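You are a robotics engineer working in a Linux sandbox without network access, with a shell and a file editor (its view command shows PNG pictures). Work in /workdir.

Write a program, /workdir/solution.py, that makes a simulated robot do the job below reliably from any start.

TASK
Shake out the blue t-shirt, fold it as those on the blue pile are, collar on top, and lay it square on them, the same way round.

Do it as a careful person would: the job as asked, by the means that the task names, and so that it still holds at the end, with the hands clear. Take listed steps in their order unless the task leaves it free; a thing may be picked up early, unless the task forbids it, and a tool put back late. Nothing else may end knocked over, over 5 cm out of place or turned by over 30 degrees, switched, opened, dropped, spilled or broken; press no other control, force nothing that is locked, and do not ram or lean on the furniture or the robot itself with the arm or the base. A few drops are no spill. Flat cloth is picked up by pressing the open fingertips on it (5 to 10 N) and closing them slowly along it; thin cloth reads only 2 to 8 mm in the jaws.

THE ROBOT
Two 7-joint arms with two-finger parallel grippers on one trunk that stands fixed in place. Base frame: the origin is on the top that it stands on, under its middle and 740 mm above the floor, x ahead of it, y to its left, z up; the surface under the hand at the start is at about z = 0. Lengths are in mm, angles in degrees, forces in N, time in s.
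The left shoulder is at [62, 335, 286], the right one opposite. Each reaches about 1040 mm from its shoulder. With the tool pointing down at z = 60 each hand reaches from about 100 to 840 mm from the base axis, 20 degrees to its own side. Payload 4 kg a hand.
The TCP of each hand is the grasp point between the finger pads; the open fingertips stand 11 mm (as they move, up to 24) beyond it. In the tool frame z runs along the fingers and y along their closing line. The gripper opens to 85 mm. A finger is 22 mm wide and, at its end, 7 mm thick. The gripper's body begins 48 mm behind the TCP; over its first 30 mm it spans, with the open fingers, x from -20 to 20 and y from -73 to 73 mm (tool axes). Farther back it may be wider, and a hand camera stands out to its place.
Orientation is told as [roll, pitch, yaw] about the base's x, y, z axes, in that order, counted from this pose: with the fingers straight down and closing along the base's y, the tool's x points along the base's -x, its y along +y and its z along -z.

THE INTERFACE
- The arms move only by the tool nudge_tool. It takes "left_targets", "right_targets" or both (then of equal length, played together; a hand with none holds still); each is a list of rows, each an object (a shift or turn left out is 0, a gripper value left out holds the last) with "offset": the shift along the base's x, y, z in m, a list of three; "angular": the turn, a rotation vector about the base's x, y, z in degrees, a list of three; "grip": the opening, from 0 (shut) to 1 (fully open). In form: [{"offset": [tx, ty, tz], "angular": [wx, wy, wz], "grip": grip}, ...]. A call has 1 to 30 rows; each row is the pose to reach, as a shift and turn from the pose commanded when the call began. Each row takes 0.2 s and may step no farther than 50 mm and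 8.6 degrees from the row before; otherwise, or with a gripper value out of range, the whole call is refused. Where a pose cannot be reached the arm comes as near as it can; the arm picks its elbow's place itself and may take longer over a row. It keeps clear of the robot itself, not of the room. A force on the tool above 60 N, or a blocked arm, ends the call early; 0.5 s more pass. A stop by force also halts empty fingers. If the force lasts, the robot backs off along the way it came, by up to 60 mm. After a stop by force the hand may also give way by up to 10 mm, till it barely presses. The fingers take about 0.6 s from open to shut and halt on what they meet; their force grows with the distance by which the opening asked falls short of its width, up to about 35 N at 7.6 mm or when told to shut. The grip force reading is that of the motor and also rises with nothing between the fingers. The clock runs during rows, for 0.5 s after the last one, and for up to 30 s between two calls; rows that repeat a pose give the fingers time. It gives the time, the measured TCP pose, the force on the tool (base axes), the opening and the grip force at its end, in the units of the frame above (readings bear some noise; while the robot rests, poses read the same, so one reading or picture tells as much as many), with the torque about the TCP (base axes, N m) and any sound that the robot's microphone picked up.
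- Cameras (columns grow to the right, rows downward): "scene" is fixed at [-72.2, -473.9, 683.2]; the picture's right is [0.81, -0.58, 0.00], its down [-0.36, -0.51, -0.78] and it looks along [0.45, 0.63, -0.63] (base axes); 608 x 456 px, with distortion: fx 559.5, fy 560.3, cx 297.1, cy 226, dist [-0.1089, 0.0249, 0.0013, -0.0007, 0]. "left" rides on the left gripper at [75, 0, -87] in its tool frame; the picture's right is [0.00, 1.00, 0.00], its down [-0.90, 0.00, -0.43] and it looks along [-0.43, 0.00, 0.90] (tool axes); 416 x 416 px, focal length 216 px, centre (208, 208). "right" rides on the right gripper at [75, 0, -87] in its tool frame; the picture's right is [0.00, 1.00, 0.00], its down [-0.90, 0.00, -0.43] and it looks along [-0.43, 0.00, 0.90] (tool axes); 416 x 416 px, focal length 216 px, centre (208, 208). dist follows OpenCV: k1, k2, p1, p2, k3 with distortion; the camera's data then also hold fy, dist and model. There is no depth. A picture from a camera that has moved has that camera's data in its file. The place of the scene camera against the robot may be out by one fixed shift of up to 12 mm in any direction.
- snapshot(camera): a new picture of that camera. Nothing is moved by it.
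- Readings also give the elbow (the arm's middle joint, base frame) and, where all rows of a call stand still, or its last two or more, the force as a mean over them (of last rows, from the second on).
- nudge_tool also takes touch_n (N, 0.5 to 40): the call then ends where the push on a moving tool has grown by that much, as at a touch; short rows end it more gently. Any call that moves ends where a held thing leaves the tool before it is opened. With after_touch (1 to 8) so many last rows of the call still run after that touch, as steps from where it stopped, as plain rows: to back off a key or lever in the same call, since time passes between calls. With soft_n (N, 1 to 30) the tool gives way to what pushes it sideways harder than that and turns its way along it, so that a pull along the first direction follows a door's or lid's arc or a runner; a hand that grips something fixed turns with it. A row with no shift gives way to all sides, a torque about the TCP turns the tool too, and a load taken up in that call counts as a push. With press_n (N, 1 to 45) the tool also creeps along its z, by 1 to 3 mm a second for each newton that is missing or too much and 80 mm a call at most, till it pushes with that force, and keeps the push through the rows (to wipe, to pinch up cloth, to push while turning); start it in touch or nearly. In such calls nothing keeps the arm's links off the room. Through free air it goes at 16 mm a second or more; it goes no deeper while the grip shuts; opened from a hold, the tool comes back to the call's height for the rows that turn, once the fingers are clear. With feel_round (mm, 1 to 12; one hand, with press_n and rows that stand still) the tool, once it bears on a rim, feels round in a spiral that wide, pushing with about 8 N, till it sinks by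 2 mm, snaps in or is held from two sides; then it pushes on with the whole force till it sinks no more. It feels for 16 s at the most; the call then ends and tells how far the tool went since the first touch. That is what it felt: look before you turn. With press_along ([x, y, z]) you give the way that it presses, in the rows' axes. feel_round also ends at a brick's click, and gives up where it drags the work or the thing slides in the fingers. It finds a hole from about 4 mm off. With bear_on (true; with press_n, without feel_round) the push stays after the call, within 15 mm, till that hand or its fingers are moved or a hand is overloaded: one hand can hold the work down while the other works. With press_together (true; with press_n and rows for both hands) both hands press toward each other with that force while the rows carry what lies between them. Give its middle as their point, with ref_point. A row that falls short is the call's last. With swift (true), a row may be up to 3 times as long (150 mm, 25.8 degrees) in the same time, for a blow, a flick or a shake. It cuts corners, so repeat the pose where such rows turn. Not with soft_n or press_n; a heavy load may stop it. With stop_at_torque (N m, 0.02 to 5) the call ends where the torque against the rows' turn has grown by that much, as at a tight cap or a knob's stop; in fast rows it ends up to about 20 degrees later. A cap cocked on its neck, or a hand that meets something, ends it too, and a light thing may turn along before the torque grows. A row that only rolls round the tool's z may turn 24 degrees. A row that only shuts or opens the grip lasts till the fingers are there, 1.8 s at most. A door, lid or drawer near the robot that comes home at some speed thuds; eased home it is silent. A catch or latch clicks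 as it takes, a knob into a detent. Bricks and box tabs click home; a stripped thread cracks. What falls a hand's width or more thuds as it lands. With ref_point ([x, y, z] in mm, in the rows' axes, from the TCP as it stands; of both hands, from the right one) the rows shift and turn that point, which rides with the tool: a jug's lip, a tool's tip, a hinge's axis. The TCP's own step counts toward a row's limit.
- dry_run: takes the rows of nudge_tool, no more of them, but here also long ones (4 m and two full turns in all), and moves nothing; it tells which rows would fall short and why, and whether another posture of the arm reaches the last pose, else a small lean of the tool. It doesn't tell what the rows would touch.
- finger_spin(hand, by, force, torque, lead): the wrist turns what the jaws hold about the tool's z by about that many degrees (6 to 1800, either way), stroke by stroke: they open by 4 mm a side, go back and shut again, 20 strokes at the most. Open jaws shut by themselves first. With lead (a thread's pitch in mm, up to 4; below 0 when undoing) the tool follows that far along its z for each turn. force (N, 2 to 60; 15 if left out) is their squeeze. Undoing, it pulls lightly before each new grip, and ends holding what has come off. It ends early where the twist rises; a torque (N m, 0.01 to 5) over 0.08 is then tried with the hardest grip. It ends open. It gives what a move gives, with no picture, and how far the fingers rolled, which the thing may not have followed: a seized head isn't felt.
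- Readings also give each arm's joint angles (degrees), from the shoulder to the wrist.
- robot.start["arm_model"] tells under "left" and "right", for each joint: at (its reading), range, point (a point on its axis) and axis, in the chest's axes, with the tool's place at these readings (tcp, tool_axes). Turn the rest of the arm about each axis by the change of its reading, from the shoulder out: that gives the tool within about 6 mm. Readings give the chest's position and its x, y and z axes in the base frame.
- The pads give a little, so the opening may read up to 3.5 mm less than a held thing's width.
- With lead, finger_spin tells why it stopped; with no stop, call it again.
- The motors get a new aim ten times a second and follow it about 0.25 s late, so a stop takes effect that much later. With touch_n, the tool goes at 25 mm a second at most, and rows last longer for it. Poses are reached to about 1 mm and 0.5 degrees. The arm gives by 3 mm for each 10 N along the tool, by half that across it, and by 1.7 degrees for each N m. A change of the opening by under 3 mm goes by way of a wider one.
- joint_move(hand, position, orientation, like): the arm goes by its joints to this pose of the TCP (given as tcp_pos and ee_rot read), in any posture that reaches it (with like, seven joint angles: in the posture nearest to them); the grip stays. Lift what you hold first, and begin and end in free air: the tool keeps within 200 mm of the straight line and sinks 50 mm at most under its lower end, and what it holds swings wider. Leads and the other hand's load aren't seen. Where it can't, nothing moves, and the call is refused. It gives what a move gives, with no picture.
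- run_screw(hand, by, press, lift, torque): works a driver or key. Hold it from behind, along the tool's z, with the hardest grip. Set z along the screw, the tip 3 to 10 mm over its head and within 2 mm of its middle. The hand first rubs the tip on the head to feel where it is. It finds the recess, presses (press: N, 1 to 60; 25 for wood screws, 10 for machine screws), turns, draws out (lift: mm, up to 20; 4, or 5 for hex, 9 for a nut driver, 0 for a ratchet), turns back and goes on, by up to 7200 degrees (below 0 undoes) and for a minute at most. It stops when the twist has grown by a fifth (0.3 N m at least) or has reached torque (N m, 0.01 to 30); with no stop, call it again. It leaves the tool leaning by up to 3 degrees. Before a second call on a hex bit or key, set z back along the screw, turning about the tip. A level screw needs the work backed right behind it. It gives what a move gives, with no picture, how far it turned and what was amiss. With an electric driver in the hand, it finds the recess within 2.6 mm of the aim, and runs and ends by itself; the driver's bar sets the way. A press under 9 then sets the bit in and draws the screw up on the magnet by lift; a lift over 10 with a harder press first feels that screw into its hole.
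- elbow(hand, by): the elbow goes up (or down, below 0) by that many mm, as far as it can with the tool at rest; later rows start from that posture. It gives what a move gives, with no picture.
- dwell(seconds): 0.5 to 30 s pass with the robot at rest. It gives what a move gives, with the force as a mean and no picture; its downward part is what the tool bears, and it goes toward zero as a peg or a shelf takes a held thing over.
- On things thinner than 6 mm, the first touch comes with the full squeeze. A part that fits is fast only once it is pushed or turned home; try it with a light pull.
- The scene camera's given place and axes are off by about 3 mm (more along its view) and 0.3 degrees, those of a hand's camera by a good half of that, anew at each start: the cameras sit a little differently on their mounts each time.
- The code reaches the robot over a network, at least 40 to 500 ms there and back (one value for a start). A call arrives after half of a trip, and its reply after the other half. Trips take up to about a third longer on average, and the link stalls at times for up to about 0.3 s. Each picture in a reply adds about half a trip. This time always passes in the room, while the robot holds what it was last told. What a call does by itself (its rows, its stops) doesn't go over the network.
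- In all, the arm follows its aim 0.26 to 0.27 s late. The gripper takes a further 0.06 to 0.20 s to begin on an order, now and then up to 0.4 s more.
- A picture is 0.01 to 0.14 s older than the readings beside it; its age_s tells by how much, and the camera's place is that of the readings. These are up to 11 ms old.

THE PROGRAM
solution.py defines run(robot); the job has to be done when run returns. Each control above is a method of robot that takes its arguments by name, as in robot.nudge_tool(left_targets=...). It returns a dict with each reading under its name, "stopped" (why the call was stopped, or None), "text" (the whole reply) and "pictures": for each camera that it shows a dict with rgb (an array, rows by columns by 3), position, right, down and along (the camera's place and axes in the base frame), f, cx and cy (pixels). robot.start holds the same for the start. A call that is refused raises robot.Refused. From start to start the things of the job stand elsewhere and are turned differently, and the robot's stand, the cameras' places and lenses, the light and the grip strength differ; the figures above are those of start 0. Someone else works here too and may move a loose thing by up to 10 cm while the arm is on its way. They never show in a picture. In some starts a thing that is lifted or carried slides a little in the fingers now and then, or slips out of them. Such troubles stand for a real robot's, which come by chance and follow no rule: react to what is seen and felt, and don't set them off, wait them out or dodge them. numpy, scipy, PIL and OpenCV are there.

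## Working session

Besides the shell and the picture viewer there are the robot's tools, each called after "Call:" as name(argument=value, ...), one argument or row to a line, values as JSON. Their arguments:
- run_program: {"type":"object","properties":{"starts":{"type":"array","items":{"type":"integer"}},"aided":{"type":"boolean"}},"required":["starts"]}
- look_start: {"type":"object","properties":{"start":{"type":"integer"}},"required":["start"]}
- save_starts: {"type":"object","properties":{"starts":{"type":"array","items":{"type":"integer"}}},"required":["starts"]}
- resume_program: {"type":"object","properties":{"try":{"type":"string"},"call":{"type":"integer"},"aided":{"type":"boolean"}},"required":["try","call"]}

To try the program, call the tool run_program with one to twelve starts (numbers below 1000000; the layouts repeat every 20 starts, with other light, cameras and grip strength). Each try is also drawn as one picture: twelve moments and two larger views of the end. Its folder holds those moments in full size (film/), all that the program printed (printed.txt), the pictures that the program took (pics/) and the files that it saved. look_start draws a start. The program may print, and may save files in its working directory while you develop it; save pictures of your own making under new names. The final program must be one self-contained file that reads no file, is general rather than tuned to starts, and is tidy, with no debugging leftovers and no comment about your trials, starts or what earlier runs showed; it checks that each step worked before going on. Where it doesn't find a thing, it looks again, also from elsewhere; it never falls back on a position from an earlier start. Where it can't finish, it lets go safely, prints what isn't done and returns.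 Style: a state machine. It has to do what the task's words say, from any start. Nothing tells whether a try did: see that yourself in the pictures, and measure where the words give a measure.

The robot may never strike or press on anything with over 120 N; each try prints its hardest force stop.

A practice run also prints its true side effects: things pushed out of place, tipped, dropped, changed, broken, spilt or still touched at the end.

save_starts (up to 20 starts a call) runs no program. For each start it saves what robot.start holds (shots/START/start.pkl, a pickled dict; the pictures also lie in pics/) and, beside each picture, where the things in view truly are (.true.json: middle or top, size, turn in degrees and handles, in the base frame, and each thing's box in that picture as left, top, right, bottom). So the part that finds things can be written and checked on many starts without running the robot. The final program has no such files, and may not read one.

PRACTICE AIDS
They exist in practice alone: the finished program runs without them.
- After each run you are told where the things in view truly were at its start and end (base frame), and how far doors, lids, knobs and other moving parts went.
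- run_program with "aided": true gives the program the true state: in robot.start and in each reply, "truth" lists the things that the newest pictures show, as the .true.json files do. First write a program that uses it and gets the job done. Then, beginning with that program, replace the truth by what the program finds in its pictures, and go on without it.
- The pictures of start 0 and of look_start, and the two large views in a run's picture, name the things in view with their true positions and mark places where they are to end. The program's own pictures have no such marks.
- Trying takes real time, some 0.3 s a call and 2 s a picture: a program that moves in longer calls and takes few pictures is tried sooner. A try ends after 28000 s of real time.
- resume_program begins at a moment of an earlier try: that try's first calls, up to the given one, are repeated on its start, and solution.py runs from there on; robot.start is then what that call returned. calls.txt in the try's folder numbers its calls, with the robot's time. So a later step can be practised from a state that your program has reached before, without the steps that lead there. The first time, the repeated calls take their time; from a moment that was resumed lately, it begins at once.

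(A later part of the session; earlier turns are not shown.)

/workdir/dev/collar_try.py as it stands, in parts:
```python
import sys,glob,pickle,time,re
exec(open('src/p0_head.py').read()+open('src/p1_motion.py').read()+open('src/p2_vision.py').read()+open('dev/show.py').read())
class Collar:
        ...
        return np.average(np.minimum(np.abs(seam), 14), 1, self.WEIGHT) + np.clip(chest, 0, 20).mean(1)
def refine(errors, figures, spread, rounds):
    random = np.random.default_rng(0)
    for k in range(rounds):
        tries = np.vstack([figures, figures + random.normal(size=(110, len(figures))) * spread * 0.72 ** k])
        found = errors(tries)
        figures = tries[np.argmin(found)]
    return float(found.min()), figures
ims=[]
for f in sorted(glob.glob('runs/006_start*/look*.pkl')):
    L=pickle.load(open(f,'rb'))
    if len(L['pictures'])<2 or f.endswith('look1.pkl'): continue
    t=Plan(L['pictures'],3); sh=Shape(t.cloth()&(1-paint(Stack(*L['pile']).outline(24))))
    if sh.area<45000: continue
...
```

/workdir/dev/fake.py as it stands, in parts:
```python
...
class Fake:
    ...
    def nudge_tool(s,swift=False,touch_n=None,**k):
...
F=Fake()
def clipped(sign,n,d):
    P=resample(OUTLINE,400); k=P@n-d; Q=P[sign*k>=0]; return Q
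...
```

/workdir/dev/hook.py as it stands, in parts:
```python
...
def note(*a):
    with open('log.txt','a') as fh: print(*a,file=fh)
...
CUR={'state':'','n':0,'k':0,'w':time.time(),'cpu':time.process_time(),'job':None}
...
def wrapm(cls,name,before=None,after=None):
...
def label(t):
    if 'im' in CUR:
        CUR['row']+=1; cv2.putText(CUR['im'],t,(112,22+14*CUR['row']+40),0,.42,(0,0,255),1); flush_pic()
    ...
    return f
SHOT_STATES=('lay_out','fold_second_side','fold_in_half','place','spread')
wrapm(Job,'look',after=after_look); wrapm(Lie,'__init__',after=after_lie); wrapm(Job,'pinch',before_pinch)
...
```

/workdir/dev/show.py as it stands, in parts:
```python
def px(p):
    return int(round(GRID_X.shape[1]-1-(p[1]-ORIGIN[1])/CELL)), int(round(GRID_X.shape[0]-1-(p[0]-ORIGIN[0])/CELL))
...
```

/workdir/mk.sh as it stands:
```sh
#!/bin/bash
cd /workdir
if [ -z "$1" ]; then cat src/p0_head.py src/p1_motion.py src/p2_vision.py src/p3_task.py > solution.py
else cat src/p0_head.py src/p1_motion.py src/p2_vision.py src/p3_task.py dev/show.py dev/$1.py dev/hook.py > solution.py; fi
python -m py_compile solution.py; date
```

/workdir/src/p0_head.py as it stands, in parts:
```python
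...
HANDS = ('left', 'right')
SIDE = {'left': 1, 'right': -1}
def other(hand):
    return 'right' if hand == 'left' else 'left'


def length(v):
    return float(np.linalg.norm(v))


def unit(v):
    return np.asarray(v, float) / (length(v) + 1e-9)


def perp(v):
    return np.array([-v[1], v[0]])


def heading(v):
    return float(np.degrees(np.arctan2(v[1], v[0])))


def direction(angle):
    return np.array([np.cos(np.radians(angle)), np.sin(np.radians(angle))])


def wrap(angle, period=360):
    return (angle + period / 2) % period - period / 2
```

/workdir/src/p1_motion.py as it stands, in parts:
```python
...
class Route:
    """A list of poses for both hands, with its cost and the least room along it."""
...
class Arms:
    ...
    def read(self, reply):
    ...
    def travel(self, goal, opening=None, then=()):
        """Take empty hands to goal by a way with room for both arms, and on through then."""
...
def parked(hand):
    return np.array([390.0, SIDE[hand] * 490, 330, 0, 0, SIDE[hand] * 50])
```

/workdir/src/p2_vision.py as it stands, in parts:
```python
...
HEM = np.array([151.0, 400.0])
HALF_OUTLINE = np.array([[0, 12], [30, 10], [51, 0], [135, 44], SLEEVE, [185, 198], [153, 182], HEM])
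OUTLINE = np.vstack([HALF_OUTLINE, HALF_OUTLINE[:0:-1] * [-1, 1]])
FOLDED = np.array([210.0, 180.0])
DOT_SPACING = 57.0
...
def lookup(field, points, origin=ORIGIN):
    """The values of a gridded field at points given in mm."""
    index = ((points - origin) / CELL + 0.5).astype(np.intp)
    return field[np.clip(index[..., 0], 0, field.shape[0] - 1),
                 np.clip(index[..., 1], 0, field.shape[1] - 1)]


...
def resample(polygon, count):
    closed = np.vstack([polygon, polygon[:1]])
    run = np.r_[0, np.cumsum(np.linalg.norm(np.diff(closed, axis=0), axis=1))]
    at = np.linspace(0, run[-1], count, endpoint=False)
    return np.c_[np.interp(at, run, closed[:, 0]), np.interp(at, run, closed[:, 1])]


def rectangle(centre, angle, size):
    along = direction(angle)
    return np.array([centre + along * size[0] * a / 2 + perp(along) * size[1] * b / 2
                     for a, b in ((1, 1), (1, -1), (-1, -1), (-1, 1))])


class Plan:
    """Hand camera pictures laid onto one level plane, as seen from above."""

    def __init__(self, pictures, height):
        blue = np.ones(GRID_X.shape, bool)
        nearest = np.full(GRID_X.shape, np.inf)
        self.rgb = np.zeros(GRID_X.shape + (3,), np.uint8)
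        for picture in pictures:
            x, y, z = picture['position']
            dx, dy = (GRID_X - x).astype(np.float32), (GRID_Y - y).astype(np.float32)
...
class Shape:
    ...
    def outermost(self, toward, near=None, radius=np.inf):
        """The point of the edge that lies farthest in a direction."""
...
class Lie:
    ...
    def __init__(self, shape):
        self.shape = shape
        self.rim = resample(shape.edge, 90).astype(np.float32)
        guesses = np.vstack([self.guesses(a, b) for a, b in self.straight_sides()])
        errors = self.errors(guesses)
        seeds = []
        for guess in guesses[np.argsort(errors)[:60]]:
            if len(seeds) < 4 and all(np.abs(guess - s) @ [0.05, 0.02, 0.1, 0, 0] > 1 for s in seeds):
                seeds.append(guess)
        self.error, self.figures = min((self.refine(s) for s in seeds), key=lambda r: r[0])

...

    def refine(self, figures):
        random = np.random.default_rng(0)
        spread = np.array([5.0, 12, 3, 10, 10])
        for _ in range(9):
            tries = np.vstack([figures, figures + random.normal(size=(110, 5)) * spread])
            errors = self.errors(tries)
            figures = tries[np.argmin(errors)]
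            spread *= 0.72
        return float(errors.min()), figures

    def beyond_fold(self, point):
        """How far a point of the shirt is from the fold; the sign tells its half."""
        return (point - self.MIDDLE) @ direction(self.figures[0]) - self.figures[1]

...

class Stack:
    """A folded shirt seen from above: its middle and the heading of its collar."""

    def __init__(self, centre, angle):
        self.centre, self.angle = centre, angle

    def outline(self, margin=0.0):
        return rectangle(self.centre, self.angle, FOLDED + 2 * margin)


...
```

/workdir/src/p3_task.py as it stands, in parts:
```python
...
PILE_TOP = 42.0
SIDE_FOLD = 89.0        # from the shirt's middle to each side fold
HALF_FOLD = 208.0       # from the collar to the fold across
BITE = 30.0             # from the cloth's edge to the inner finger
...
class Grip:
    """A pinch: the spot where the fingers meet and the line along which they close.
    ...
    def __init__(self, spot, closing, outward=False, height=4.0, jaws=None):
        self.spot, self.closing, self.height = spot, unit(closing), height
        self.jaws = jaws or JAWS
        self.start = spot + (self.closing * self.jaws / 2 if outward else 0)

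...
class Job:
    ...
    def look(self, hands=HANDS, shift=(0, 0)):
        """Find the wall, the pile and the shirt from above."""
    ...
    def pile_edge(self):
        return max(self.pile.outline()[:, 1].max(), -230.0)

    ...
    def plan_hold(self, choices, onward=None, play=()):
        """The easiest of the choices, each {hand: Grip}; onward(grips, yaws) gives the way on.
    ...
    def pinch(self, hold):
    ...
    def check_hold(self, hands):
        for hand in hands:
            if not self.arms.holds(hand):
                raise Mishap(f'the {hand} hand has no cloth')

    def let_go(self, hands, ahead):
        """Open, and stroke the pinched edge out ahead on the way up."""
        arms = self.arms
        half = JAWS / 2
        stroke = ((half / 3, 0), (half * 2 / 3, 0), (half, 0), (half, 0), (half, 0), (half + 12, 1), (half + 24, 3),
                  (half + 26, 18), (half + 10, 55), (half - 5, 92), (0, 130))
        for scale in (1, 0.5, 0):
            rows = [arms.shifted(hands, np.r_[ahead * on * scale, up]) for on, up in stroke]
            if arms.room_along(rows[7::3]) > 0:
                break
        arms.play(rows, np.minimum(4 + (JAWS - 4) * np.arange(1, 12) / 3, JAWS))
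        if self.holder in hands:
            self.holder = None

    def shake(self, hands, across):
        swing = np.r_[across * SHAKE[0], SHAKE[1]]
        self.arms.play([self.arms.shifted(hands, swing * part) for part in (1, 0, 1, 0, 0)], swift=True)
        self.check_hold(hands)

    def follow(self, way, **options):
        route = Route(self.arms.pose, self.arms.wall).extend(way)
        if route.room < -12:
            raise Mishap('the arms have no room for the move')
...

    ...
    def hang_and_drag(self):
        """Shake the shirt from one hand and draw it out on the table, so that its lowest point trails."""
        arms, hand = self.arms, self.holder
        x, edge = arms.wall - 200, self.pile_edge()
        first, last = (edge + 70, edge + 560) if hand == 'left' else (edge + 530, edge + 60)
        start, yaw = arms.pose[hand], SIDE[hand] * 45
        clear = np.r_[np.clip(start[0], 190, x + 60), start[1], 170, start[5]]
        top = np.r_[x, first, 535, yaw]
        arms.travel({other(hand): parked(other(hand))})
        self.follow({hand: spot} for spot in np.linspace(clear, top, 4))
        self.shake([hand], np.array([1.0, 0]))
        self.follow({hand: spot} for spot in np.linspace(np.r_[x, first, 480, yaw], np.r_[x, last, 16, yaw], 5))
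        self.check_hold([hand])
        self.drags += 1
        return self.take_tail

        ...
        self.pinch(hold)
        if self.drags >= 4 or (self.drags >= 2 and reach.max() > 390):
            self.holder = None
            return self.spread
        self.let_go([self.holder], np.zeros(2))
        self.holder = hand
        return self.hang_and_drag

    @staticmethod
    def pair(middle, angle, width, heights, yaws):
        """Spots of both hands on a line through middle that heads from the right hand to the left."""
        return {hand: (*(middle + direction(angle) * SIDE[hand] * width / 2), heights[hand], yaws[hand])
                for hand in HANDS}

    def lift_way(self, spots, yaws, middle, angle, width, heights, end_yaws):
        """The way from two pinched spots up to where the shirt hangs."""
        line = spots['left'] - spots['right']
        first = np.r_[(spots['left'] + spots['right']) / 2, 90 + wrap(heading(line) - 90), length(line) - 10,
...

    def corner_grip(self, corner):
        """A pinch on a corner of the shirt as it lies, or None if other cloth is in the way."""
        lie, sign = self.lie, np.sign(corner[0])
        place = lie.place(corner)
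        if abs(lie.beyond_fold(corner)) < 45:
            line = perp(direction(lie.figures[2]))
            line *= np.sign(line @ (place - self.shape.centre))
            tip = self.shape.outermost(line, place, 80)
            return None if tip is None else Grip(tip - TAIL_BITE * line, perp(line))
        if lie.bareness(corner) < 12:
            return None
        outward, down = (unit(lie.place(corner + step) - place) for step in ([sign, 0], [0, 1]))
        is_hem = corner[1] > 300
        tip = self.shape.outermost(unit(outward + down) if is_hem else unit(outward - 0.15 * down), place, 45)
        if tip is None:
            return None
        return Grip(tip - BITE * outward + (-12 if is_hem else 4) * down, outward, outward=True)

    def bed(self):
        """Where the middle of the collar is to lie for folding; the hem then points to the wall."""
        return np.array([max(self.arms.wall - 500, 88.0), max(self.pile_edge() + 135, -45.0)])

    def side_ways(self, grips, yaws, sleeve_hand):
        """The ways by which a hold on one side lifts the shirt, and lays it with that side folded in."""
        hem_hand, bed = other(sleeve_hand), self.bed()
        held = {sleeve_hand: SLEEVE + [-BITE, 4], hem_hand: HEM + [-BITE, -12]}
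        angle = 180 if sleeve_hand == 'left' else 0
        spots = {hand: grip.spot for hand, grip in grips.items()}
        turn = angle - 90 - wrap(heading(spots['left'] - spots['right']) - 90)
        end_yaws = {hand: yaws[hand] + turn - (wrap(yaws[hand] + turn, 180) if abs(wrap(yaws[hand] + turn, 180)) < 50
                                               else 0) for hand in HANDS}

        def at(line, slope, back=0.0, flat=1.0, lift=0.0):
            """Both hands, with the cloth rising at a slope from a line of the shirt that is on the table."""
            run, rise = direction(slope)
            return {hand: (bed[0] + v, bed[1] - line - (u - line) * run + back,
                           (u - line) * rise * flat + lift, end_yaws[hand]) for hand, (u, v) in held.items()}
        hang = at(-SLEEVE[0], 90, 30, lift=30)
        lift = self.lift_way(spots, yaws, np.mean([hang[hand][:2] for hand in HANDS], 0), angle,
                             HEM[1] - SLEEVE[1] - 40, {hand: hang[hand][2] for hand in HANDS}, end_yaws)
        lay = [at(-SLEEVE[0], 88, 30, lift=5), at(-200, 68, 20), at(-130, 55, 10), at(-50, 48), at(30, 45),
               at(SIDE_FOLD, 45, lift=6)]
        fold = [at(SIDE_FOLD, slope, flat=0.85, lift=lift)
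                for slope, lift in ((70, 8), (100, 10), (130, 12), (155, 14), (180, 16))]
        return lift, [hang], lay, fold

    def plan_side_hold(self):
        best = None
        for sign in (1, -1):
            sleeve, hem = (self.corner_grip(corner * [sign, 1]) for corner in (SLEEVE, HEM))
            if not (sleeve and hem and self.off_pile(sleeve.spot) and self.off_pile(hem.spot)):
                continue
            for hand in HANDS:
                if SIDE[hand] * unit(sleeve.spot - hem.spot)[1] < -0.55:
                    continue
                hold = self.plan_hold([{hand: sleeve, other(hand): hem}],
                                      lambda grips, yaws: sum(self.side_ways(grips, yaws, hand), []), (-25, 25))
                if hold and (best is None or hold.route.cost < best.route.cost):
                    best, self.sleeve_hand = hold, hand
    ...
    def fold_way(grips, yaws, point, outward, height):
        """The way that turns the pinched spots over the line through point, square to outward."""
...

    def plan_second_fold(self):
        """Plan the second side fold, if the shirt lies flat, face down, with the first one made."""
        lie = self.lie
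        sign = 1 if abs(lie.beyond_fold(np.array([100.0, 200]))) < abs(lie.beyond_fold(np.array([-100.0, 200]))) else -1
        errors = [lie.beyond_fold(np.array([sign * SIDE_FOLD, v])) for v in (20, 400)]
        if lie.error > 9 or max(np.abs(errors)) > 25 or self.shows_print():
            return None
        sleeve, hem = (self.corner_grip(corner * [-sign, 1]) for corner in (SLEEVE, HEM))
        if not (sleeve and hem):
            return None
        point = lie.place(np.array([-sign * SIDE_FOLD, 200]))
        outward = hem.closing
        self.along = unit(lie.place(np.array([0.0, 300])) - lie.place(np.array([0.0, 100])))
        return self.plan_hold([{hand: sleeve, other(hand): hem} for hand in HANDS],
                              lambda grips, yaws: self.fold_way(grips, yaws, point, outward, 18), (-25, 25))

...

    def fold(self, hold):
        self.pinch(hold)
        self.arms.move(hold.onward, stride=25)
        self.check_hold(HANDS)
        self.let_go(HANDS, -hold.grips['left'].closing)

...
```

View /workdir/pics/m.jpg

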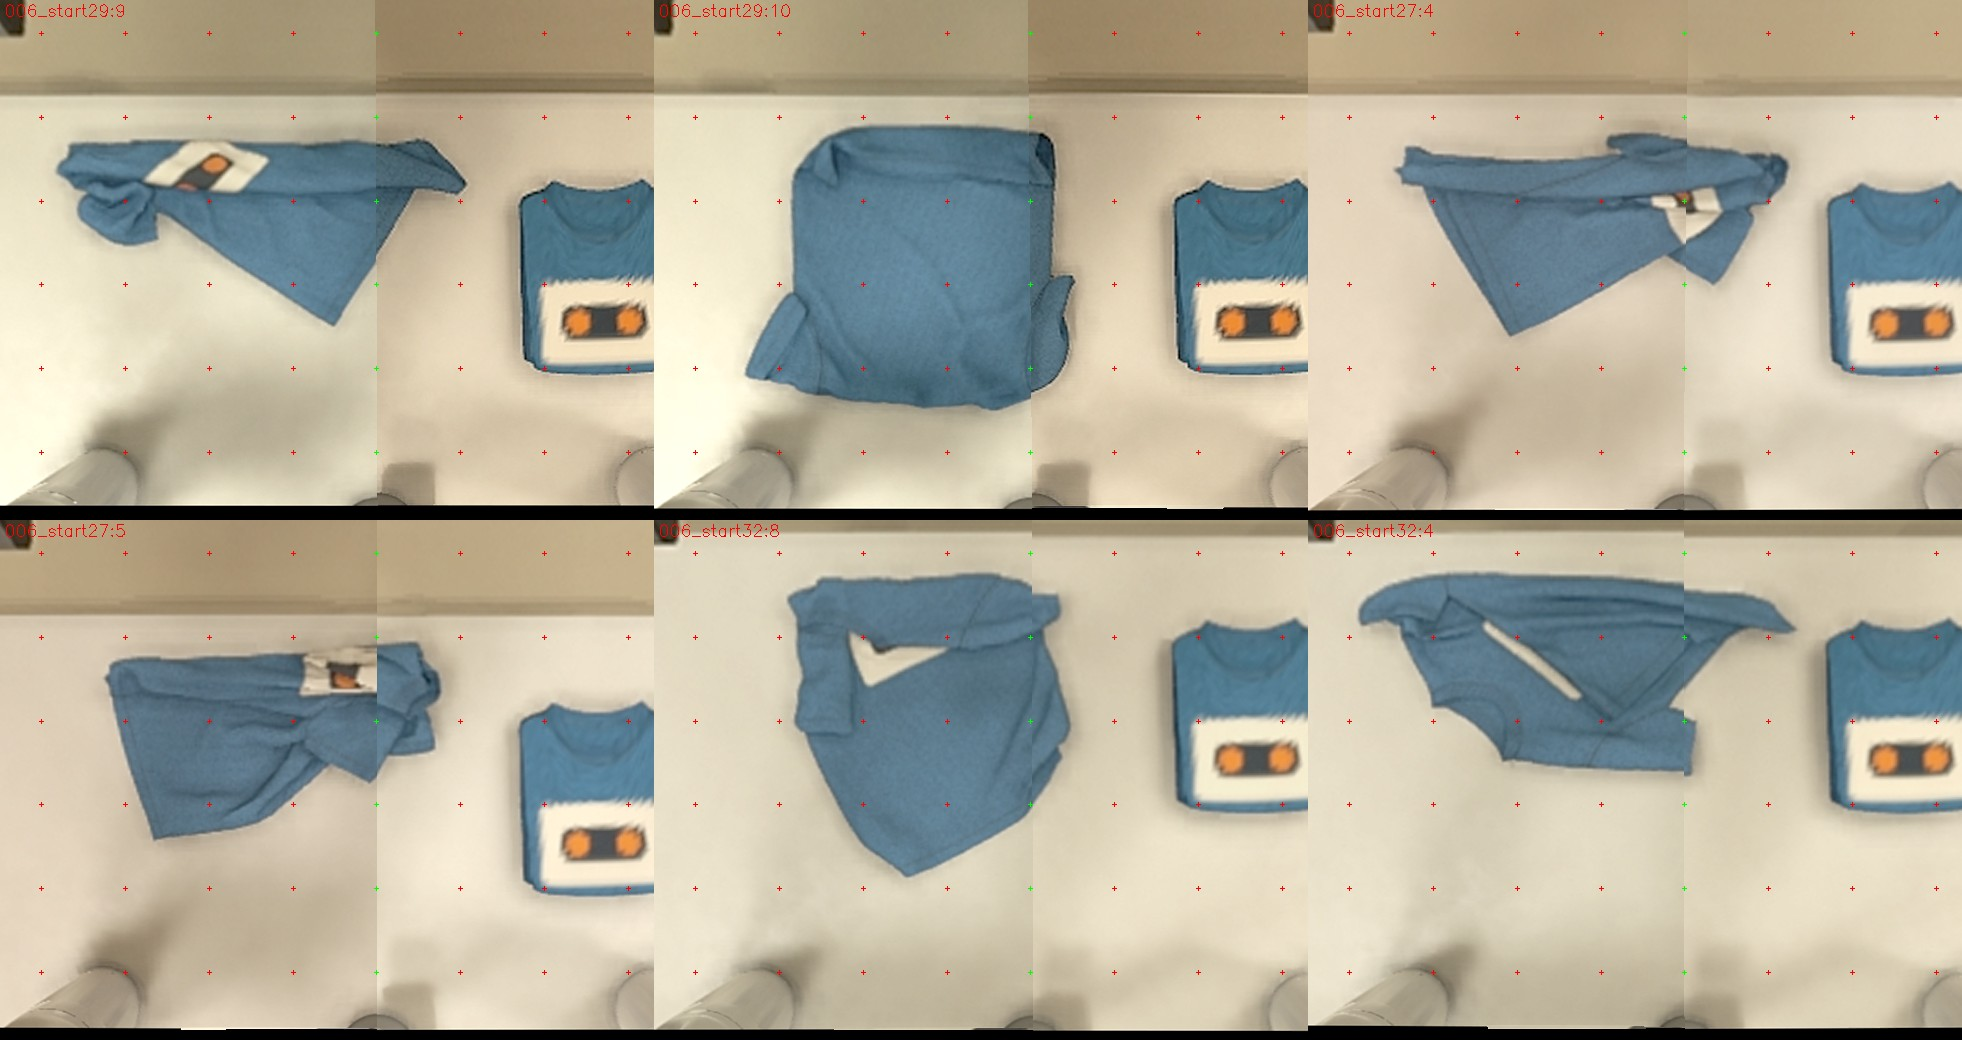

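```bash
cd /workdir && cp -r src src_v1 && cat dev/fake.py && python - <<'E'
import re
s=open('src/p2_vision.py').read()
s=s.replace('''class Plan:
''','''def refine(errors, figures, spread, rounds):
    """The least error near the given figures, and the figures that give it."""
    random = np.random.default_rng(0)
    for k in range(rounds):
        tries = np.vstack([figures, figures + random.normal(size=(110, len(figures))) * spread * 0.72 ** k])
        found = errors(tries)
        figures = tries[np.argmin(found)]
    return float(found.min()), figures


class Plan:
''')
a=s.index('    def refine(self, figures):'); b=s.index('    def beyond_fold')
s=s[:a]+s[b:]
s=s.replace("min((self.refine(s) for s in seeds), key=lambda r: r[0])","min((refine(self.errors, s, [5, 12, 3, 10, 10], 9) for s in seeds),\n                                       key=lambda r: r[0])")
s=s.replace('''class Stack:
''','''class Match:
    """The best match of a flat part of the shirt with a shape.

    The figures are the place of the collar's middle and the heading from there to the hem.
    """

    def __init__(self, shape, rim, weights, inner, guesses):
        self.shape, self.rim, self.weights, self.inner = shape, rim, weights, inner
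        self.error, figures = min((refine(self.errors, guess, [6, 6, 3], 8)
                                   for guess in guesses[np.argsort(self.errors(guesses))[:10:2]]), key=lambda r: r[0])
        self.origin, self.down = figures[:2], direction(figures[2])
        self.across = perp(self.down)
        self.axes = np.array([self.across, self.down])

    def errors(self, figures):
        down = direction(figures[:, 2]).T[:, None]
        across = down[..., ::-1] * [-1, 1]
        rim, inner = (lookup(self.shape.distance, figures[:, None, :2] + p[:, :1] * across + p[:, 1:] * down)
                      for p in (self.rim, self.inner))
        return np.average(np.minimum(np.abs(rim), 16), 1, self.weights) + np.clip(inner, 0, 20).mean(1)

    def place(self, point):
        return self.origin + np.asarray(point) @ self.axes

    def own(self, places):
        return (places - self.origin) @ self.axes.T

    def top(self, u):
        """The v at which the cloth begins on a line down the shirt."""
        line = np.c_[np.full(80, u), np.arange(-40, 120, 2)]
        return line[np.argmax(lookup(self.shape.mask, self.place(line))), 1]


def seam(reach):
    """Points along the neck and the shoulders."""
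    us = np.arange(-reach, reach + 1, 8)
    return np.c_[us, np.interp(np.abs(us), *HALF_OUTLINE[:5].T)]


def match_collar(shape):
    edge, rim = shape.edge[::2], seam(136)
    ahead = np.stack([np.roll(edge, -n, 0) for n in range(12, 45)], 1)
    ends = ahead[np.arange(len(edge)), np.argmax(np.linalg.norm(ahead - edge[:, None], axis=2) > 99, 1)]
    guesses = np.vstack([np.c_[(edge + ends) / 2, np.degrees(np.arctan2(*(ends - edge).T[::-1])) + turn]
                         for turn in (90, -90)])
    chest = np.array(list(itertools.product(range(-90, 91, 30), (50, 90, 130))))
    return Match(shape, rim, np.where(np.abs(rim[:, 0]) < 75, 3, 1), chest, guesses)


def match_body(shape, folded=(), angles=range(0, 360, 6)):
    """Match the shirt without its sleeves; folded names the sides (1, -1) that are folded in."""
    low, high = (sign * (SIDE_FOLD + 2 if sign in folded else HEM[0]) for sign in (-1, 1))
    neck = seam(128)
    rim = np.vstack([neck[(neck[:, 0] > low) & (neck[:, 0] < high)], np.linspace([low, HEM[1]], [high, HEM[1]], 16)]
                    + [np.linspace([u, 215 if abs(u) == HEM[0] else 40], [u, 385], 16) for u in (low, high)])
    inner = np.array(list(itertools.product(np.linspace(low + 20, high - 20, 5), range(60, 381, 40))))
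    guesses = np.array([[*(shape.centre - np.array([(low + high) / 2 + u, v]) @ [perp(direction(a)), direction(a)]), a]
                        for a in angles for u in (-20, 0, 20) for v in (170, 190, 210)])
    return Match(shape, rim, np.ones(len(rim)), inner, guesses)


class Stack:
''')
s=s.replace("FOLDED = np.array([210.0, 180.0])","SIDE_FOLD = 89.0\nFOLDED = np.array([210.0, 180.0])")
open('src/p2_vision.py','w').write(s)
E
```

```text
import sys,os,shutil,numpy as np,cv2
sys.path.insert(0,'/workdir/dev')
import kin
from scipy.spatial.transform import Rotation as R
px_,py_=float(sys.argv[1]),float(sys.argv[2]); mirror=int(sys.argv[3]); 
d=f'/workdir/fake/f{int(px_)}_{int(-py_)}_{mirror}_start0'; shutil.rmtree(d,ignore_errors=True); os.makedirs(d); os.chdir(d)
exec(open('/workdir/solution.py').read())
class Ref(Exception): pass
class Fake:
    Refused=Ref
    def __init__(s):
        s.p={'left':np.array([368.,79,328]),'right':np.array([min(495,px_+120),-301,278.])}; s.q={h:R.identity() for h in HANDS}; s.o={h:85. for h in HANDS}; s.t=0
        s.j={h:np.array(kin.M[h]['at'],float) for h in HANDS}
        s.polys=[np.array([[-100,-60],[20,-100],[100,50],[-80,100]])+[px_-200,80]]; s.face=False; s.lays=0; s.top=None
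        s.start=s.reply()
    def reply(s,stopped=None):
        r={'t':round(s.t,1),'stopped':stopped,'text':''}
        for h in HANDS:
            r[h+'_tcp_pos']=s.p[h].tolist(); r[h+'_ee_rot']=s.q[h].as_euler('xyz',degrees=True).tolist(); r[h+'_force']=[0,0,0]; r[h+'_opening']=round(max(s.o[h],4),1); r[h+'_joint angles']=[0,0,-20,90,0,90,100]
        return r
    def nudge_tool(s,swift=False,touch_n=None,**k):
        stop=None
        T={h:k[h+'_targets'] for h in HANDS if h+'_targets' in k}; n=len(next(iter(T.values()))); assert 1<=n<=30
        p0={h:s.p[h].copy() for h in T}; q0=dict(s.q); m=3 if swift else 1
        for i in range(n):
            for h in T:
                r=T[h][i]; p=p0[h]+1000*np.array(r['offset']); q=R.from_rotvec(r['angular'],degrees=True)*q0[h]
                assert np.linalg.norm(p-s.p[h])<=50*m and np.degrees((q*s.q[h].inv()).magnitude())<=8.6*m,(i,p,s.p[h])
                s.p[h]=p; s.q[h]=q
                if 'grip' in r: assert 0<=r['grip']<=1; s.o[h]=r['grip']*85
            s.t+=.2
            if touch_n and CUR['state']=='spread' and np.linalg.norm(s.p['left']-s.p['right'])>455: stop='changed by as much as was asked'; break
        s.t+=.5
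        return s.reply(stop)
    def snapshot(s,camera):
        if camera=='scene': return {}
        h=camera; A=s.q[h].as_matrix()@TOOL_AT_HOME; job=CUR['job']; st=CUR['state']; last=getattr(s,'st',None)
        c=dict(position=s.p[h]+A@[75,0,-87],right=A@[0,1,0],down=A@[-.903,0,-.43],along=A@[-.43,0,.903],f=216.,cx=208.,cy=208.)
        im=np.full((416,416,3),(200,195,180),np.uint8)
        def fill(P,z,col):
            D=np.c_[P,np.full(len(P),z)]-c['position']; w=np.maximum(D@c['along'],20)
            cv2.fillPoly(im,[np.round(8*np.c_[207.5+216*D@c['right']/w,207.5+216*D@c['down']/w]).astype(np.int32)],col,cv2.LINE_AA,3)
        def prt(mid,ang,z):
            fill(rectangle(mid,ang,(90,142)),z,(220,210,180))
            for k in (1,-1): fill(mid+k*28*direction(ang+90)+15*direction(np.arange(0,360,20)).T,z,(210,100,30))
        W=px_+220; fill(np.array([[W,-900],[W,900],[2000,900],[2000,-900]]),0,(130,115,80))
        B=(50,95,135); fill(rectangle(np.array([px_,py_]),1,FOLDED),39,B); prt(np.array([px_-50,py_]),1,39)
        for P in s.polys: fill(P,3,B)
        if s.face: prt(s.face[0],0,3)
        c['rgb']=im; return {'pictures':{h:c}}
F=Fake()
def clipped(sign,n,d):
    P=resample(OUTLINE,400); k=P@n-d; Q=P[sign*k>=0]; return Q
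def ev(name):
    def f(job,r,*a):
        if name=='hang_and_drag':
            p=job.arms.pose[job.holder][:2]; k=SIDE[job.holder]
            F.polys=[p+np.array([[0,0],[60,-200*k],[40,-400*k],[0,-450*k],[-50,-380*k],[-50,-200*k]])]
        if name=='spread':
            a,b=job.ends[::mirror]; H=HEM-[10,10]; S=np.array([-190.,85]); t=unit(S-H); n=perp(t); e=unit(b-a)
            F.polys=[a+np.outer((Q-H)@t,e)+np.outer(np.abs((Q-H)@n),[-1,0]) for Q in (clipped(k,n,H@n) for k in (1,-1))]
        if name=='lay_out':
            bed=job.bed(); Q=clipped(-1,np.array([1.,0]),89); F.polys=[bed+np.c_[Q[:,1],-Q[:,0]]]; F.lays+=1; F.face=F.lays==1 and (bed+[155,0],)
        if name=='fold_second_side': F.polys=[rectangle(job.bed()+[200,0],0,(400,178))]
        if name=='fold_in_half': F.polys=[rectangle(job.bed()+[105,0],0,(210,178))]
    return f
for n in ('hang_and_drag','spread','lay_out','fold_second_side','fold_in_half'): wrapm(Job,n,after=ev(n))
_ext=Route.extend
def ext(s,way):
    r=_ext(s,way)
    if r.room<8: note('   tight',round(r.room),[{h:p.round().tolist() for h,p in st.items()} for st in r.steps])
    return r
Route.extend=ext
run(F)
```

```bash
cd /workdir && python - <<'E'
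s=open('src/p3_task.py').read()
s=s.replace("SIDE_FOLD = 89.0        # from the shirt's middle to each side fold\n","SHOULDER = 112.0        # from the shirt's middle to where a shoulder is held\nDRAG = 30.0\nSTROKE = 1.0\n")
s=s.replace("self.start = spot + (self.closing * self.jaws / 2 if outward else 0)","self.start = spot + self.closing * (self.jaws / 2 if outward else 7)")
s=s.replace("        arms.travel({other(hand): parked(other(hand))})\n","        if length(arms.pose[other(hand)] - parked(other(hand))) > 20:\n            arms.travel({other(hand): parked(other(hand))})\n")
s=s.replace("for scale in (1, 0.5, 0):","for scale in (STROKE, 0.5 * STROKE, 0):")
a=s.index("    def corner_grip(self, corner):"); b=s.index("    @staticmethod\n    def fold_way")
s=s[:a]+'''    def bed(self):
        """Where the middle of the hem is to lie for folding; the collar then points to the robot."""
        return np.array([min(self.arms.wall - 40, 545.0), max(self.pile_edge() + 260, 30.0)])

    def lay_way(self, tail, ahead, angle, hanging, width, yaws, drag):
        """The way that lays hanging cloth down taut, with its free end at tail."""
        curve = ((1.04, 0, 0), (0.97, 0.1, 0.1), (0.9, 0.25, 0.2), (0.79, 0.41, 0.3), (0.53, 0.72, 0.4),
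                 (0.26, 0.91, 0.5), (0.09, 0.985, 0.65), (0.03, 1, 1))
        return [self.pair(tail + ahead * (run * hanging + (part - 1) * drag), angle, width,
                          dict.fromkeys(HANDS, rise * hanging), yaws) for rise, run, part in curve]

    def plan_end_hold(self, grips, width, hanging, tail, ahead, drag):
        """Plan to lift the shirt by one end and to lay it down again, drawing it ahead."""
        spots = {hand: grip.spot for hand, grip in grips.items()}
        angle = 90 + wrap(heading(perp(ahead)) - 90 + 1e-3, 180)
        turn = angle - 90 - wrap(heading(spots['left'] - spots['right']) - 90)

        def ways(yaws, width):
            end_yaws = {hand: yaws[hand] + turn for hand in HANDS}
            heights = dict.fromkeys(HANDS, hanging + 50)
            middle = np.array([self.arms.wall - 210, tail[1]]) if abs(ahead[0]) > 0.7 else tail
            lift = self.lift_way(spots, yaws, middle, angle, min(width, length(spots['left'] - spots['right'])) - 10,
                                 heights, end_yaws)
            return (lift, [self.pair(middle, angle, width, heights, end_yaws)],
                    self.lay_way(tail, ahead, angle, hanging, width, end_yaws, drag))
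        hold = self.plan_hold([grips], lambda _, yaws: sum(ways(yaws, width), []), (-25, 25))
        if hold:
            hold.ways, hold.width, hold.ahead = ways, width, ahead
        return hold

    def plan_shoulder_hold(self, match, left_sign, toward_wall=False):
        tops = {hand: match.top(left_sign * SIDE[hand] * SHOULDER) for hand in HANDS}
        grips = {hand: Grip(match.place([left_sign * SIDE[hand] * SHOULDER, tops[hand] + BITE]), -match.down, True)
                 for hand in HANDS}
        hanging = HEM[1] - np.interp(SHOULDER, *HALF_OUTLINE[:5].T) - BITE + 4
        if toward_wall:
            return self.plan_end_hold(grips, 2 * SHOULDER, hanging, self.bed() - [HEM[1], 0], np.array([1.0, 0]), DRAG)
        drag = min(DRAG, self.arms.wall - 25 - self.bed()[0])
        return self.plan_end_hold(grips, 2 * SHOULDER, hanging, self.bed(), np.array([-1.0, 0]), drag)

    def hem_corner(self, body, sign):
        return body.own(self.shape.outermost(unit(sign * body.across + body.down), body.place(HEM * [sign, 1]), 90))

    def plan_hem_hold(self, body, left_sign):
        grips = {}
        for hand in HANDS:
            sign = left_sign * SIDE[hand]
            grips[hand] = Grip(body.place(self.hem_corner(body, sign) - [sign * 12, BITE - 3]), body.down, True)
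        tail = self.bed() - [HEM[1], 0]
        return self.plan_end_hold(grips, 2 * HEM[0] - 28, HEM[1] - BITE + 4, tail, np.array([1.0, 0]), DRAG)

    def lay_out(self):
        """Lift the shirt by one end, stretch and shake it, and draw it out flat."""
        arms, hold = self.arms, self.hold
        self.pinch(hold)
        yaws = {hand: pose[5] for hand, pose in hold.down.items()}
        lift, stretch, _ = hold.ways(yaws, hold.width + 30)
        self.follow(lift)
        self.follow(stretch, stride=15, touch_n=2, may_stop=True)
        _, hang, lay = hold.ways(yaws, length(arms.pose['left'][:3] - arms.pose['right'][:3]) - 12)
        self.follow(hang)
        self.shake(HANDS, hold.ahead)
        self.follow(lay, stride=35)
        self.check_hold(HANDS)
        self.let_go(HANDS, hold.ahead)
        return self.survey

'''+s[b:]
a=s.index("    def plan_second_fold(self):"); b=s.index("    def fold(self, hold):")
s=s[:a]+'''    def plan_side_fold(self, body, sign):
        outward = sign * body.across
        tip = self.shape.outermost(unit(outward - 0.15 * body.down), body.place([sign * 200, 110]), 110)
        sleeve = Grip(tip - BITE * outward + 4 * body.down, outward, True)
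        hem = Grip(body.place(self.hem_corner(body, sign) - [sign * (BITE - 5), 10]), outward, True)
        point = body.place([sign * SIDE_FOLD, 0])
        return self.plan_hold([{hand: sleeve, other(hand): hem} for hand in HANDS],
                              lambda grips, yaws: self.fold_way(grips, yaws, point, outward, 14), (-25, 25))

    def fold_side(self):
        self.fold(self.hold)
        return self.survey

'''+s[b:]
open('src/p3_task.py','w').write(s)

h=open('dev/hook.py').read()
h=h.replace("SHOT_STATES=('lay_out','fold_second_side','fold_in_half','place','spread')","SHOT_STATES=('lay_out','fold_side','fold_in_half','place')\ndef after_match(s,r,*a):\n    note('MATCH',len(s.rim),round(s.error,1),s.origin.round(),round(heading(s.down),1))\n    if 'im' in CUR:\n        for p in s.place(s.rim): cv2.circle(CUR['im'],px(p),1,(0,255,255),-1)\n        label(f'match {s.error:.1f}')\nwrapm(Match,'__init__',after=after_match)")
open('dev/hook.py','w').write(h)
E
cat > dev/v2.py <<'E'

STATES='prepare survey pick_up hang_and_drag take_tail spread lay_out fold_side fold_in_half place check recover'.split()
LIMIT=900; MISHAPS=0
PLANS={28:'sh hem side side half place',26:'sh side side half place',24:'sh hem',33:'sh sh',0:'sh hem side side half place'}
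def variant():
    global JAWS,BITE,SHOULDER,SHAKE,DRAG,SEQ
    JAWS,BITE=30,26
    SHOULDER={28:112,26:130,24:90}.get(K,112)
    SHAKE=np.array([0,-85.] if K in (26,33) else [90,-30.])
    DRAG=50
    SEQ=PLANS[K].split()
    note('VARIANT',K,SHOULDER,SEQ,time.ctime())
def survey(self):
    self.look()
    if not SEQ: note(time.ctime()); return None
    step=SEQ.pop(0); self.done=None
    if step=='sh':
        m=match_collar(self.shape) if self.shape.area<98000 else match_body(self.shape)
        self.hold=self.plan_shoulder_hold(m,1); self.folded=[]
        return self.hold and self.lay_out
    if step=='hem':
        self.hold=self.plan_hem_hold(match_body(self.shape,(),range(-12,13,6)),1)
        return self.hold and self.lay_out
    body=match_body(self.shape,self.folded,range(-12,13,6)) if step!='place' else None
    if step=='side':
        sign=-1 if self.folded else 1
        self.hold=self.plan_side_fold(body,sign); self.folded.append(sign)
        return self.hold and self.fold_side
    if step=='half':
        self.along=body.down
        return self.fold_in_half
    return self.place
Job.survey=survey
E
python - <<'E'
s=open('/workdir/dev/fake.py').read()
a=s.index("def ev(name):"); b=s.index("_ext=Route.extend")
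s=s[:a]+'''def diag():
    a,b=np.array([px_+120,300.]),np.array([px_+120,-180.]); a,b=(a,b)[::mirror]; H=HEM-[10,10]; S=np.array([-190.,85]); t=unit(S-H); n=perp(t); e=unit(b-a)
    F.polys=[a+np.outer((Q-H)@t,e)+np.outer(np.abs((Q-H)@n),[-1,0]) for Q in (clipped(k,n,H@n) for k in (1,-1))]
if len(sys.argv)>4: diag()
def ev(name):
    def f(job,r,*a):
        c=job.bed()-[400,0]
        if name=='hang_and_drag':
            p=job.arms.pose[job.holder][:2]; k=SIDE[job.holder]
            F.polys=[p+np.array([[0,0],[60,-200*k],[40,-400*k],[0,-450*k],[-50,-380*k],[-50,-200*k]])]
        if name=='spread': diag()
        if name=='lay_out': F.polys=[c+OUTLINE[:,::-1]]
        if name=='fold_side':
            Q=resample(OUTLINE,400)
            for k in job.folded: Q[:,0]=k*np.minimum(k*Q[:,0],91)
            F.polys=[c+Q[:,::-1]]
        if name=='fold_in_half': F.polys=[rectangle(c+[105,0],0,(210,178))]
    return f
for n in ('hang_and_drag','spread','lay_out','fold_side','fold_in_half'): wrapm(Job,n,after=ev(n))
'''+s[b:]
s=s.replace("            s.t+=.2\n","            s.t+=.2\n            if touch_n and CUR['state']=='lay_out' and np.linalg.norm(s.p['left']-s.p['right'])>CUR['job'].hold.width+8: stop='changed by as much as was asked'; break\n")
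open('/workdir/dev/fake.py','w').write(s)
E
./mk.sh v2; for a in "405 -365 1" "405 -265 -1" "305 -265 1"; do python dev/fake.py $a d; done; for f in fake/f405_365_1* fake/f405_265_-1* fake/f305_265_1*; do echo $f; grep -vE "^[0-9]+ " $f/log.txt | cut -c1-260; done
```

```text
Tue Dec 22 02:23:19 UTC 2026
fake/f405_365_1_start0
VARIANT 0 112 ['sh', 'hem', 'side', 'side', 'half', 'place'] Tue Dec 22 02:23:20 2026
== prepare
== survey
LOOK 1 call 3 wall 620.0 pile (array([ 405., -364.]), 0.7) area 83136.0
MATCH 35 1.0 [332. -68.] 42.1
== lay_out
PINCH room 10 cost 21.7 {'left': [289.0, 44.0, 4.0, -5.0, 5.0, 132.0], 'right': [441.0, -121.0, 4.0, 5.0, -5.0, -48.0]}
== survey
LOOK 2 call 21 wall 620.0 pile (array([ 405., -364.]), 0.7) area 131436.0
MATCH 81 1.4 [145.  30.] -0.2
== lay_out
PINCH room 21 cost 0.9 {'left': [535.0, 167.0, 4.0, 0.0, 0.0, 90.0], 'right': [535.0, -107.0, 4.0, -0.0, -0.0, -90.0]}
== survey
LOOK 3 call 39 wall 620.0 pile (array([ 405., -364.]), 0.7) area 131436.0
MATCH 81 1.4 [145.  30.] -0.2
== fold_side
PINCH room 22 cost 2.9 {'right': [270.0, 258.0, 4.0, 7.0, -0.0, -0.0], 'left': [533.0, 173.0, 4.0, -7.0, 0.0, -0.0]}
== survey
LOOK 4 call 50 wall 620.0 pile (array([ 405., -364.]), 0.7) area 101508.0
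MATCH 76 1.0 [145.  28.] 0.3
== fold_side
PINCH room 26 cost 2.5 {'right': [271.0, -198.0, 4.0, 7.0, 0.0, 0.0], 'left': [533.0, -111.0, 4.0, -7.0, -0.0, 0.0]}
== survey
LOOK 5 call 61 wall 620.0 pile (array([ 405., -364.]), 0.7) area 71636.0
MATCH 71 1.0 [145.  30.] 0.2
== fold_in_half
PINCH room 9 cost 13.9 {'left': [535.0, 102.0, 8.0, 0.0, 21.0, 270.0], 'right': [535.0, -42.0, 8.0, 0.0, -0.0, -90.0]}
== survey
LOOK 6 call 74 wall 620.0 pile (array([ 405., -364.]), 0.7) area 37720.0
== place
PINCH room 25 cost 22.2 {'left': [347.0, 98.0, 16.0, -0.0, 21.0, 90.0], 'right': [347.0, -38.0, 16.0, 0.0, -28.0, -90.0]}
== check
LOOK 7 call 86 wall 620.0 pile (array([ 405., -364.]), 0.7) area 37756.0
fake/f405_265_-1_start0
VARIANT 0 112 ['sh', 'hem', 'side', 'side', 'half', 'place'] Tue Dec 22 02:23:27 2026
== prepare
== survey
LOOK 1 call 3 wall 620.0 pile (array([ 405., -264.]), 0.8) area 81812.0
MATCH 35 1.0 [332. 187.] -42.2
== lay_out
PINCH room 10 cost 22.5 {'left': [440.0, 241.0, 4.0, 5.0, 5.0, 48.0], 'right': [290.0, 74.0, 4.0, -5.0, -5.0, -132.0]}
== survey
LOOK 2 call 21 wall 620.0 pile (array([ 405., -264.]), 0.8) area 131420.0
MATCH 81 1.3 [145.  87.] 0.0
== lay_out
PINCH room 20 cost 1.2 {'left': [536.0, 224.0, 4.0, -0.0, 0.0, 90.0], 'right': [536.0, -50.0, 4.0, 0.0, -0.0, -90.0]}
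== survey
LOOK 3 call 39 wall 620.0 pile (array([ 405., -264.]), 0.8) area 131420.0
MATCH 81 1.3 [145.  87.] 0.0
== fold_side
PINCH room 12 cost 5.0 {'right': [271.0, 316.0, 4.0, 7.0, 0.0, 0.0], 'left': [534.0, 230.0, 4.0, -7.0, -0.0, 0.0]}
== survey
LOOK 4 call 51 wall 620.0 pile (array([ 405., -264.]), 0.8) area 101788.0
MATCH 76 1.1 [145.  87.] -0.0
== fold_side
PINCH room 23 cost 2.3 {'left': [272.0, -140.0, 4.0, 0.0, -0.0, -0.0], 'right': [533.0, -55.0, 4.0, -7.0, 0.0, -0.0]}
== survey
LOOK 5 call 62 wall 620.0 pile (array([ 405., -264.]), 0.8) area 72304.0
MATCH 71 1.0 [145.  87.] 0.0
== fold_in_half
PINCH room 21 cost 10.3 {'left': [535.0, 158.0, 8.0, 0.0, 14.0, 270.0], 'right': [535.0, 16.0, 8.0, 0.0, -14.0, -90.0]}
== survey
LOOK 6 call 75 wall 620.0 pile (array([ 405., -264.]), 0.8) area 38136.0
== place
PINCH room 26 cost 21.1 {'left': [347.0, 156.0, 16.0, 0.0, 21.0, 90.0], 'right': [347.0, 18.0, 16.0, 0.0, -28.0, -90.0]}
== check
LOOK 7 call 87 wall 620.0 pile (array([ 405., -264.]), 0.8) area 38136.0
fake/f305_265_1_start0
VARIANT 0 112 ['sh', 'hem', 'side', 'side', 'half', 'place'] Tue Dec 22 02:23:34 2026
== prepare
== survey
LOOK 1 call 3 wall 520.0 pile (array([ 305., -264.]), 1.1) area 81952.0
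MATCH 35 1.0 [232. -67.] 42.2
== lay_out
PINCH room 10 cost 26.7 {'left': [190.0, 46.0, 4.0, -5.0, 5.0, 132.0], 'right': [339.0, -121.0, 4.0, 5.0, -5.0, -48.0]}
== survey
LOOK 2 call 21 wall 520.0 pile (array([ 305., -264.]), 1.1) area 131224.0
MATCH 81 1.3 [79. 88.] -0.2
== lay_out
PINCH room 6 cost 29.6 {'left': [470.0, 224.0, 4.0, -15.0, -32.0, 65.0], 'right': [469.0, -49.0, 4.0, -12.0, -25.0, -115.0]}
== survey
LOOK 3 call 39 wall 520.0 pile (array([ 305., -264.]), 1.1) area 131224.0
MATCH 81 1.3 [79. 88.] -0.2
== fold_side
PINCH room 1 cost 15.9 {'right': [206.0, 316.0, 4.0, 14.0, -0.0, -0.0], 'left': [468.0, 230.0, 4.0, -14.0, 0.0, -0.0]}
== survey
LOOK 4 call 50 wall 520.0 pile (array([ 305., -264.]), 1.1) area 101264.0
MATCH 76 1.0 [79. 88.] -0.2
== fold_side
PINCH room 20 cost 6.6 {'left': [205.0, -139.0, 4.0, 0.0, -0.0, -0.0], 'right': [468.0, -54.0, 4.0, -14.0, 0.0, -0.0]}
== survey
LOOK 5 call 61 wall 520.0 pile (array([ 305., -264.]), 1.1) area 71396.0
MATCH 71 1.0 [80. 88.] -0.2
== fold_in_half
PINCH room 11 cost 21.3 {'left': [469.0, 158.0, 8.0, -10.0, -10.0, 45.0], 'right': [469.0, 16.0, 8.0, -25.0, -25.0, -135.0]}
== survey
LOOK 6 call 72 wall 520.0 pile (array([ 305., -264.]), 1.1) area 37720.0
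== place
PINCH room 11 cost 26.0 {'left': [281.0, 156.0, 16.0, 0.0, 7.0, 90.0], 'right': [281.0, 20.0, 16.0, 0.0, -35.0, -90.0]}
== check
LOOK 7 call 84 wall 520.0 pile (array([ 305., -264.]), 1.1) area 37744.0
```

```bash
cd /workdir && cat > solution.py <<'E'
import time, os
def run(robot):
    print('begin', time.ctime(), os.getcwd())
    robot.nudge_tool(left_targets=[{'offset':[0,0,0.002*k]} for k in range(30)])
    robot.nudge_tool(left_targets=[{'offset':[0,0,-0.002*k]} for k in range(30)])
    print('end', time.ctime())
E
```

```text
(no output)
```

Call:
resume_program(
  try="006_start26",
  call=3,
)

```text
start 26: the program ran to its end; ended at 18 s after 2 calls; force stops 0; side effects: none; picture: runs/007_start26/film.png
truly, at the start (base frame, mm): blue t-shirt middle [211.0, 89.0, 22.0]; folded blue t-shirt middle [405.0, -265.0, 31.0], turned -89.0 degrees; folded blue t-shirt middle [415.0, -260.0, 10.0], turned -91.0 degrees
truly, at the end (base frame, mm): blue t-shirt middle [211.0, 89.0, 22.0]
begin Tue Dec 22 02:25:09 2026 /workdir/runs/007_start26
end Tue Dec 22 02:25:19 2026
```

Call:
resume_program(
  try="006_start28",
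  call=3,
)

```text
start 28: the program ran to its end; ended at 17 s after 2 calls; force stops 0; side effects: none; picture: runs/008_start28/film.png
truly, at the start (base frame, mm): blue t-shirt middle [178.0, 71.0, 22.0]; folded blue t-shirt middle [405.0, -315.0, 31.0], turned -89.0 degrees; folded blue t-shirt middle [415.0, -311.0, 10.0], turned -91.0 degrees
truly, at the end (base frame, mm): blue t-shirt middle [178.0, 71.0, 22.0]
begin Tue Dec 22 02:25:53 2026 /workdir/runs/008_start28
end Tue Dec 22 02:26:02 2026
```

```bash
cd /workdir; ls runs; cat runs/00[78]*/printed.txt
```

```text
002_start1
003_start18
004_start17
004_start18
004_start5
005_start0
005_start1
005_start12
005_start13
005_start2
005_start3
005_start4
005_start5
005_start6
005_start7
005_start8
005_start9
006_start20
006_start21
006_start22
006_start23
006_start24
006_start25
006_start26
006_start27
006_start28
006_start29
006_start32
006_start33
007_start26
008_start28
begin Tue Dec 22 02:25:09 2026 /workdir/runs/007_start26
end Tue Dec 22 02:25:19 2026
begin Tue Dec 22 02:25:53 2026 /workdir/runs/008_start28
end Tue Dec 22 02:26:02 2026
```

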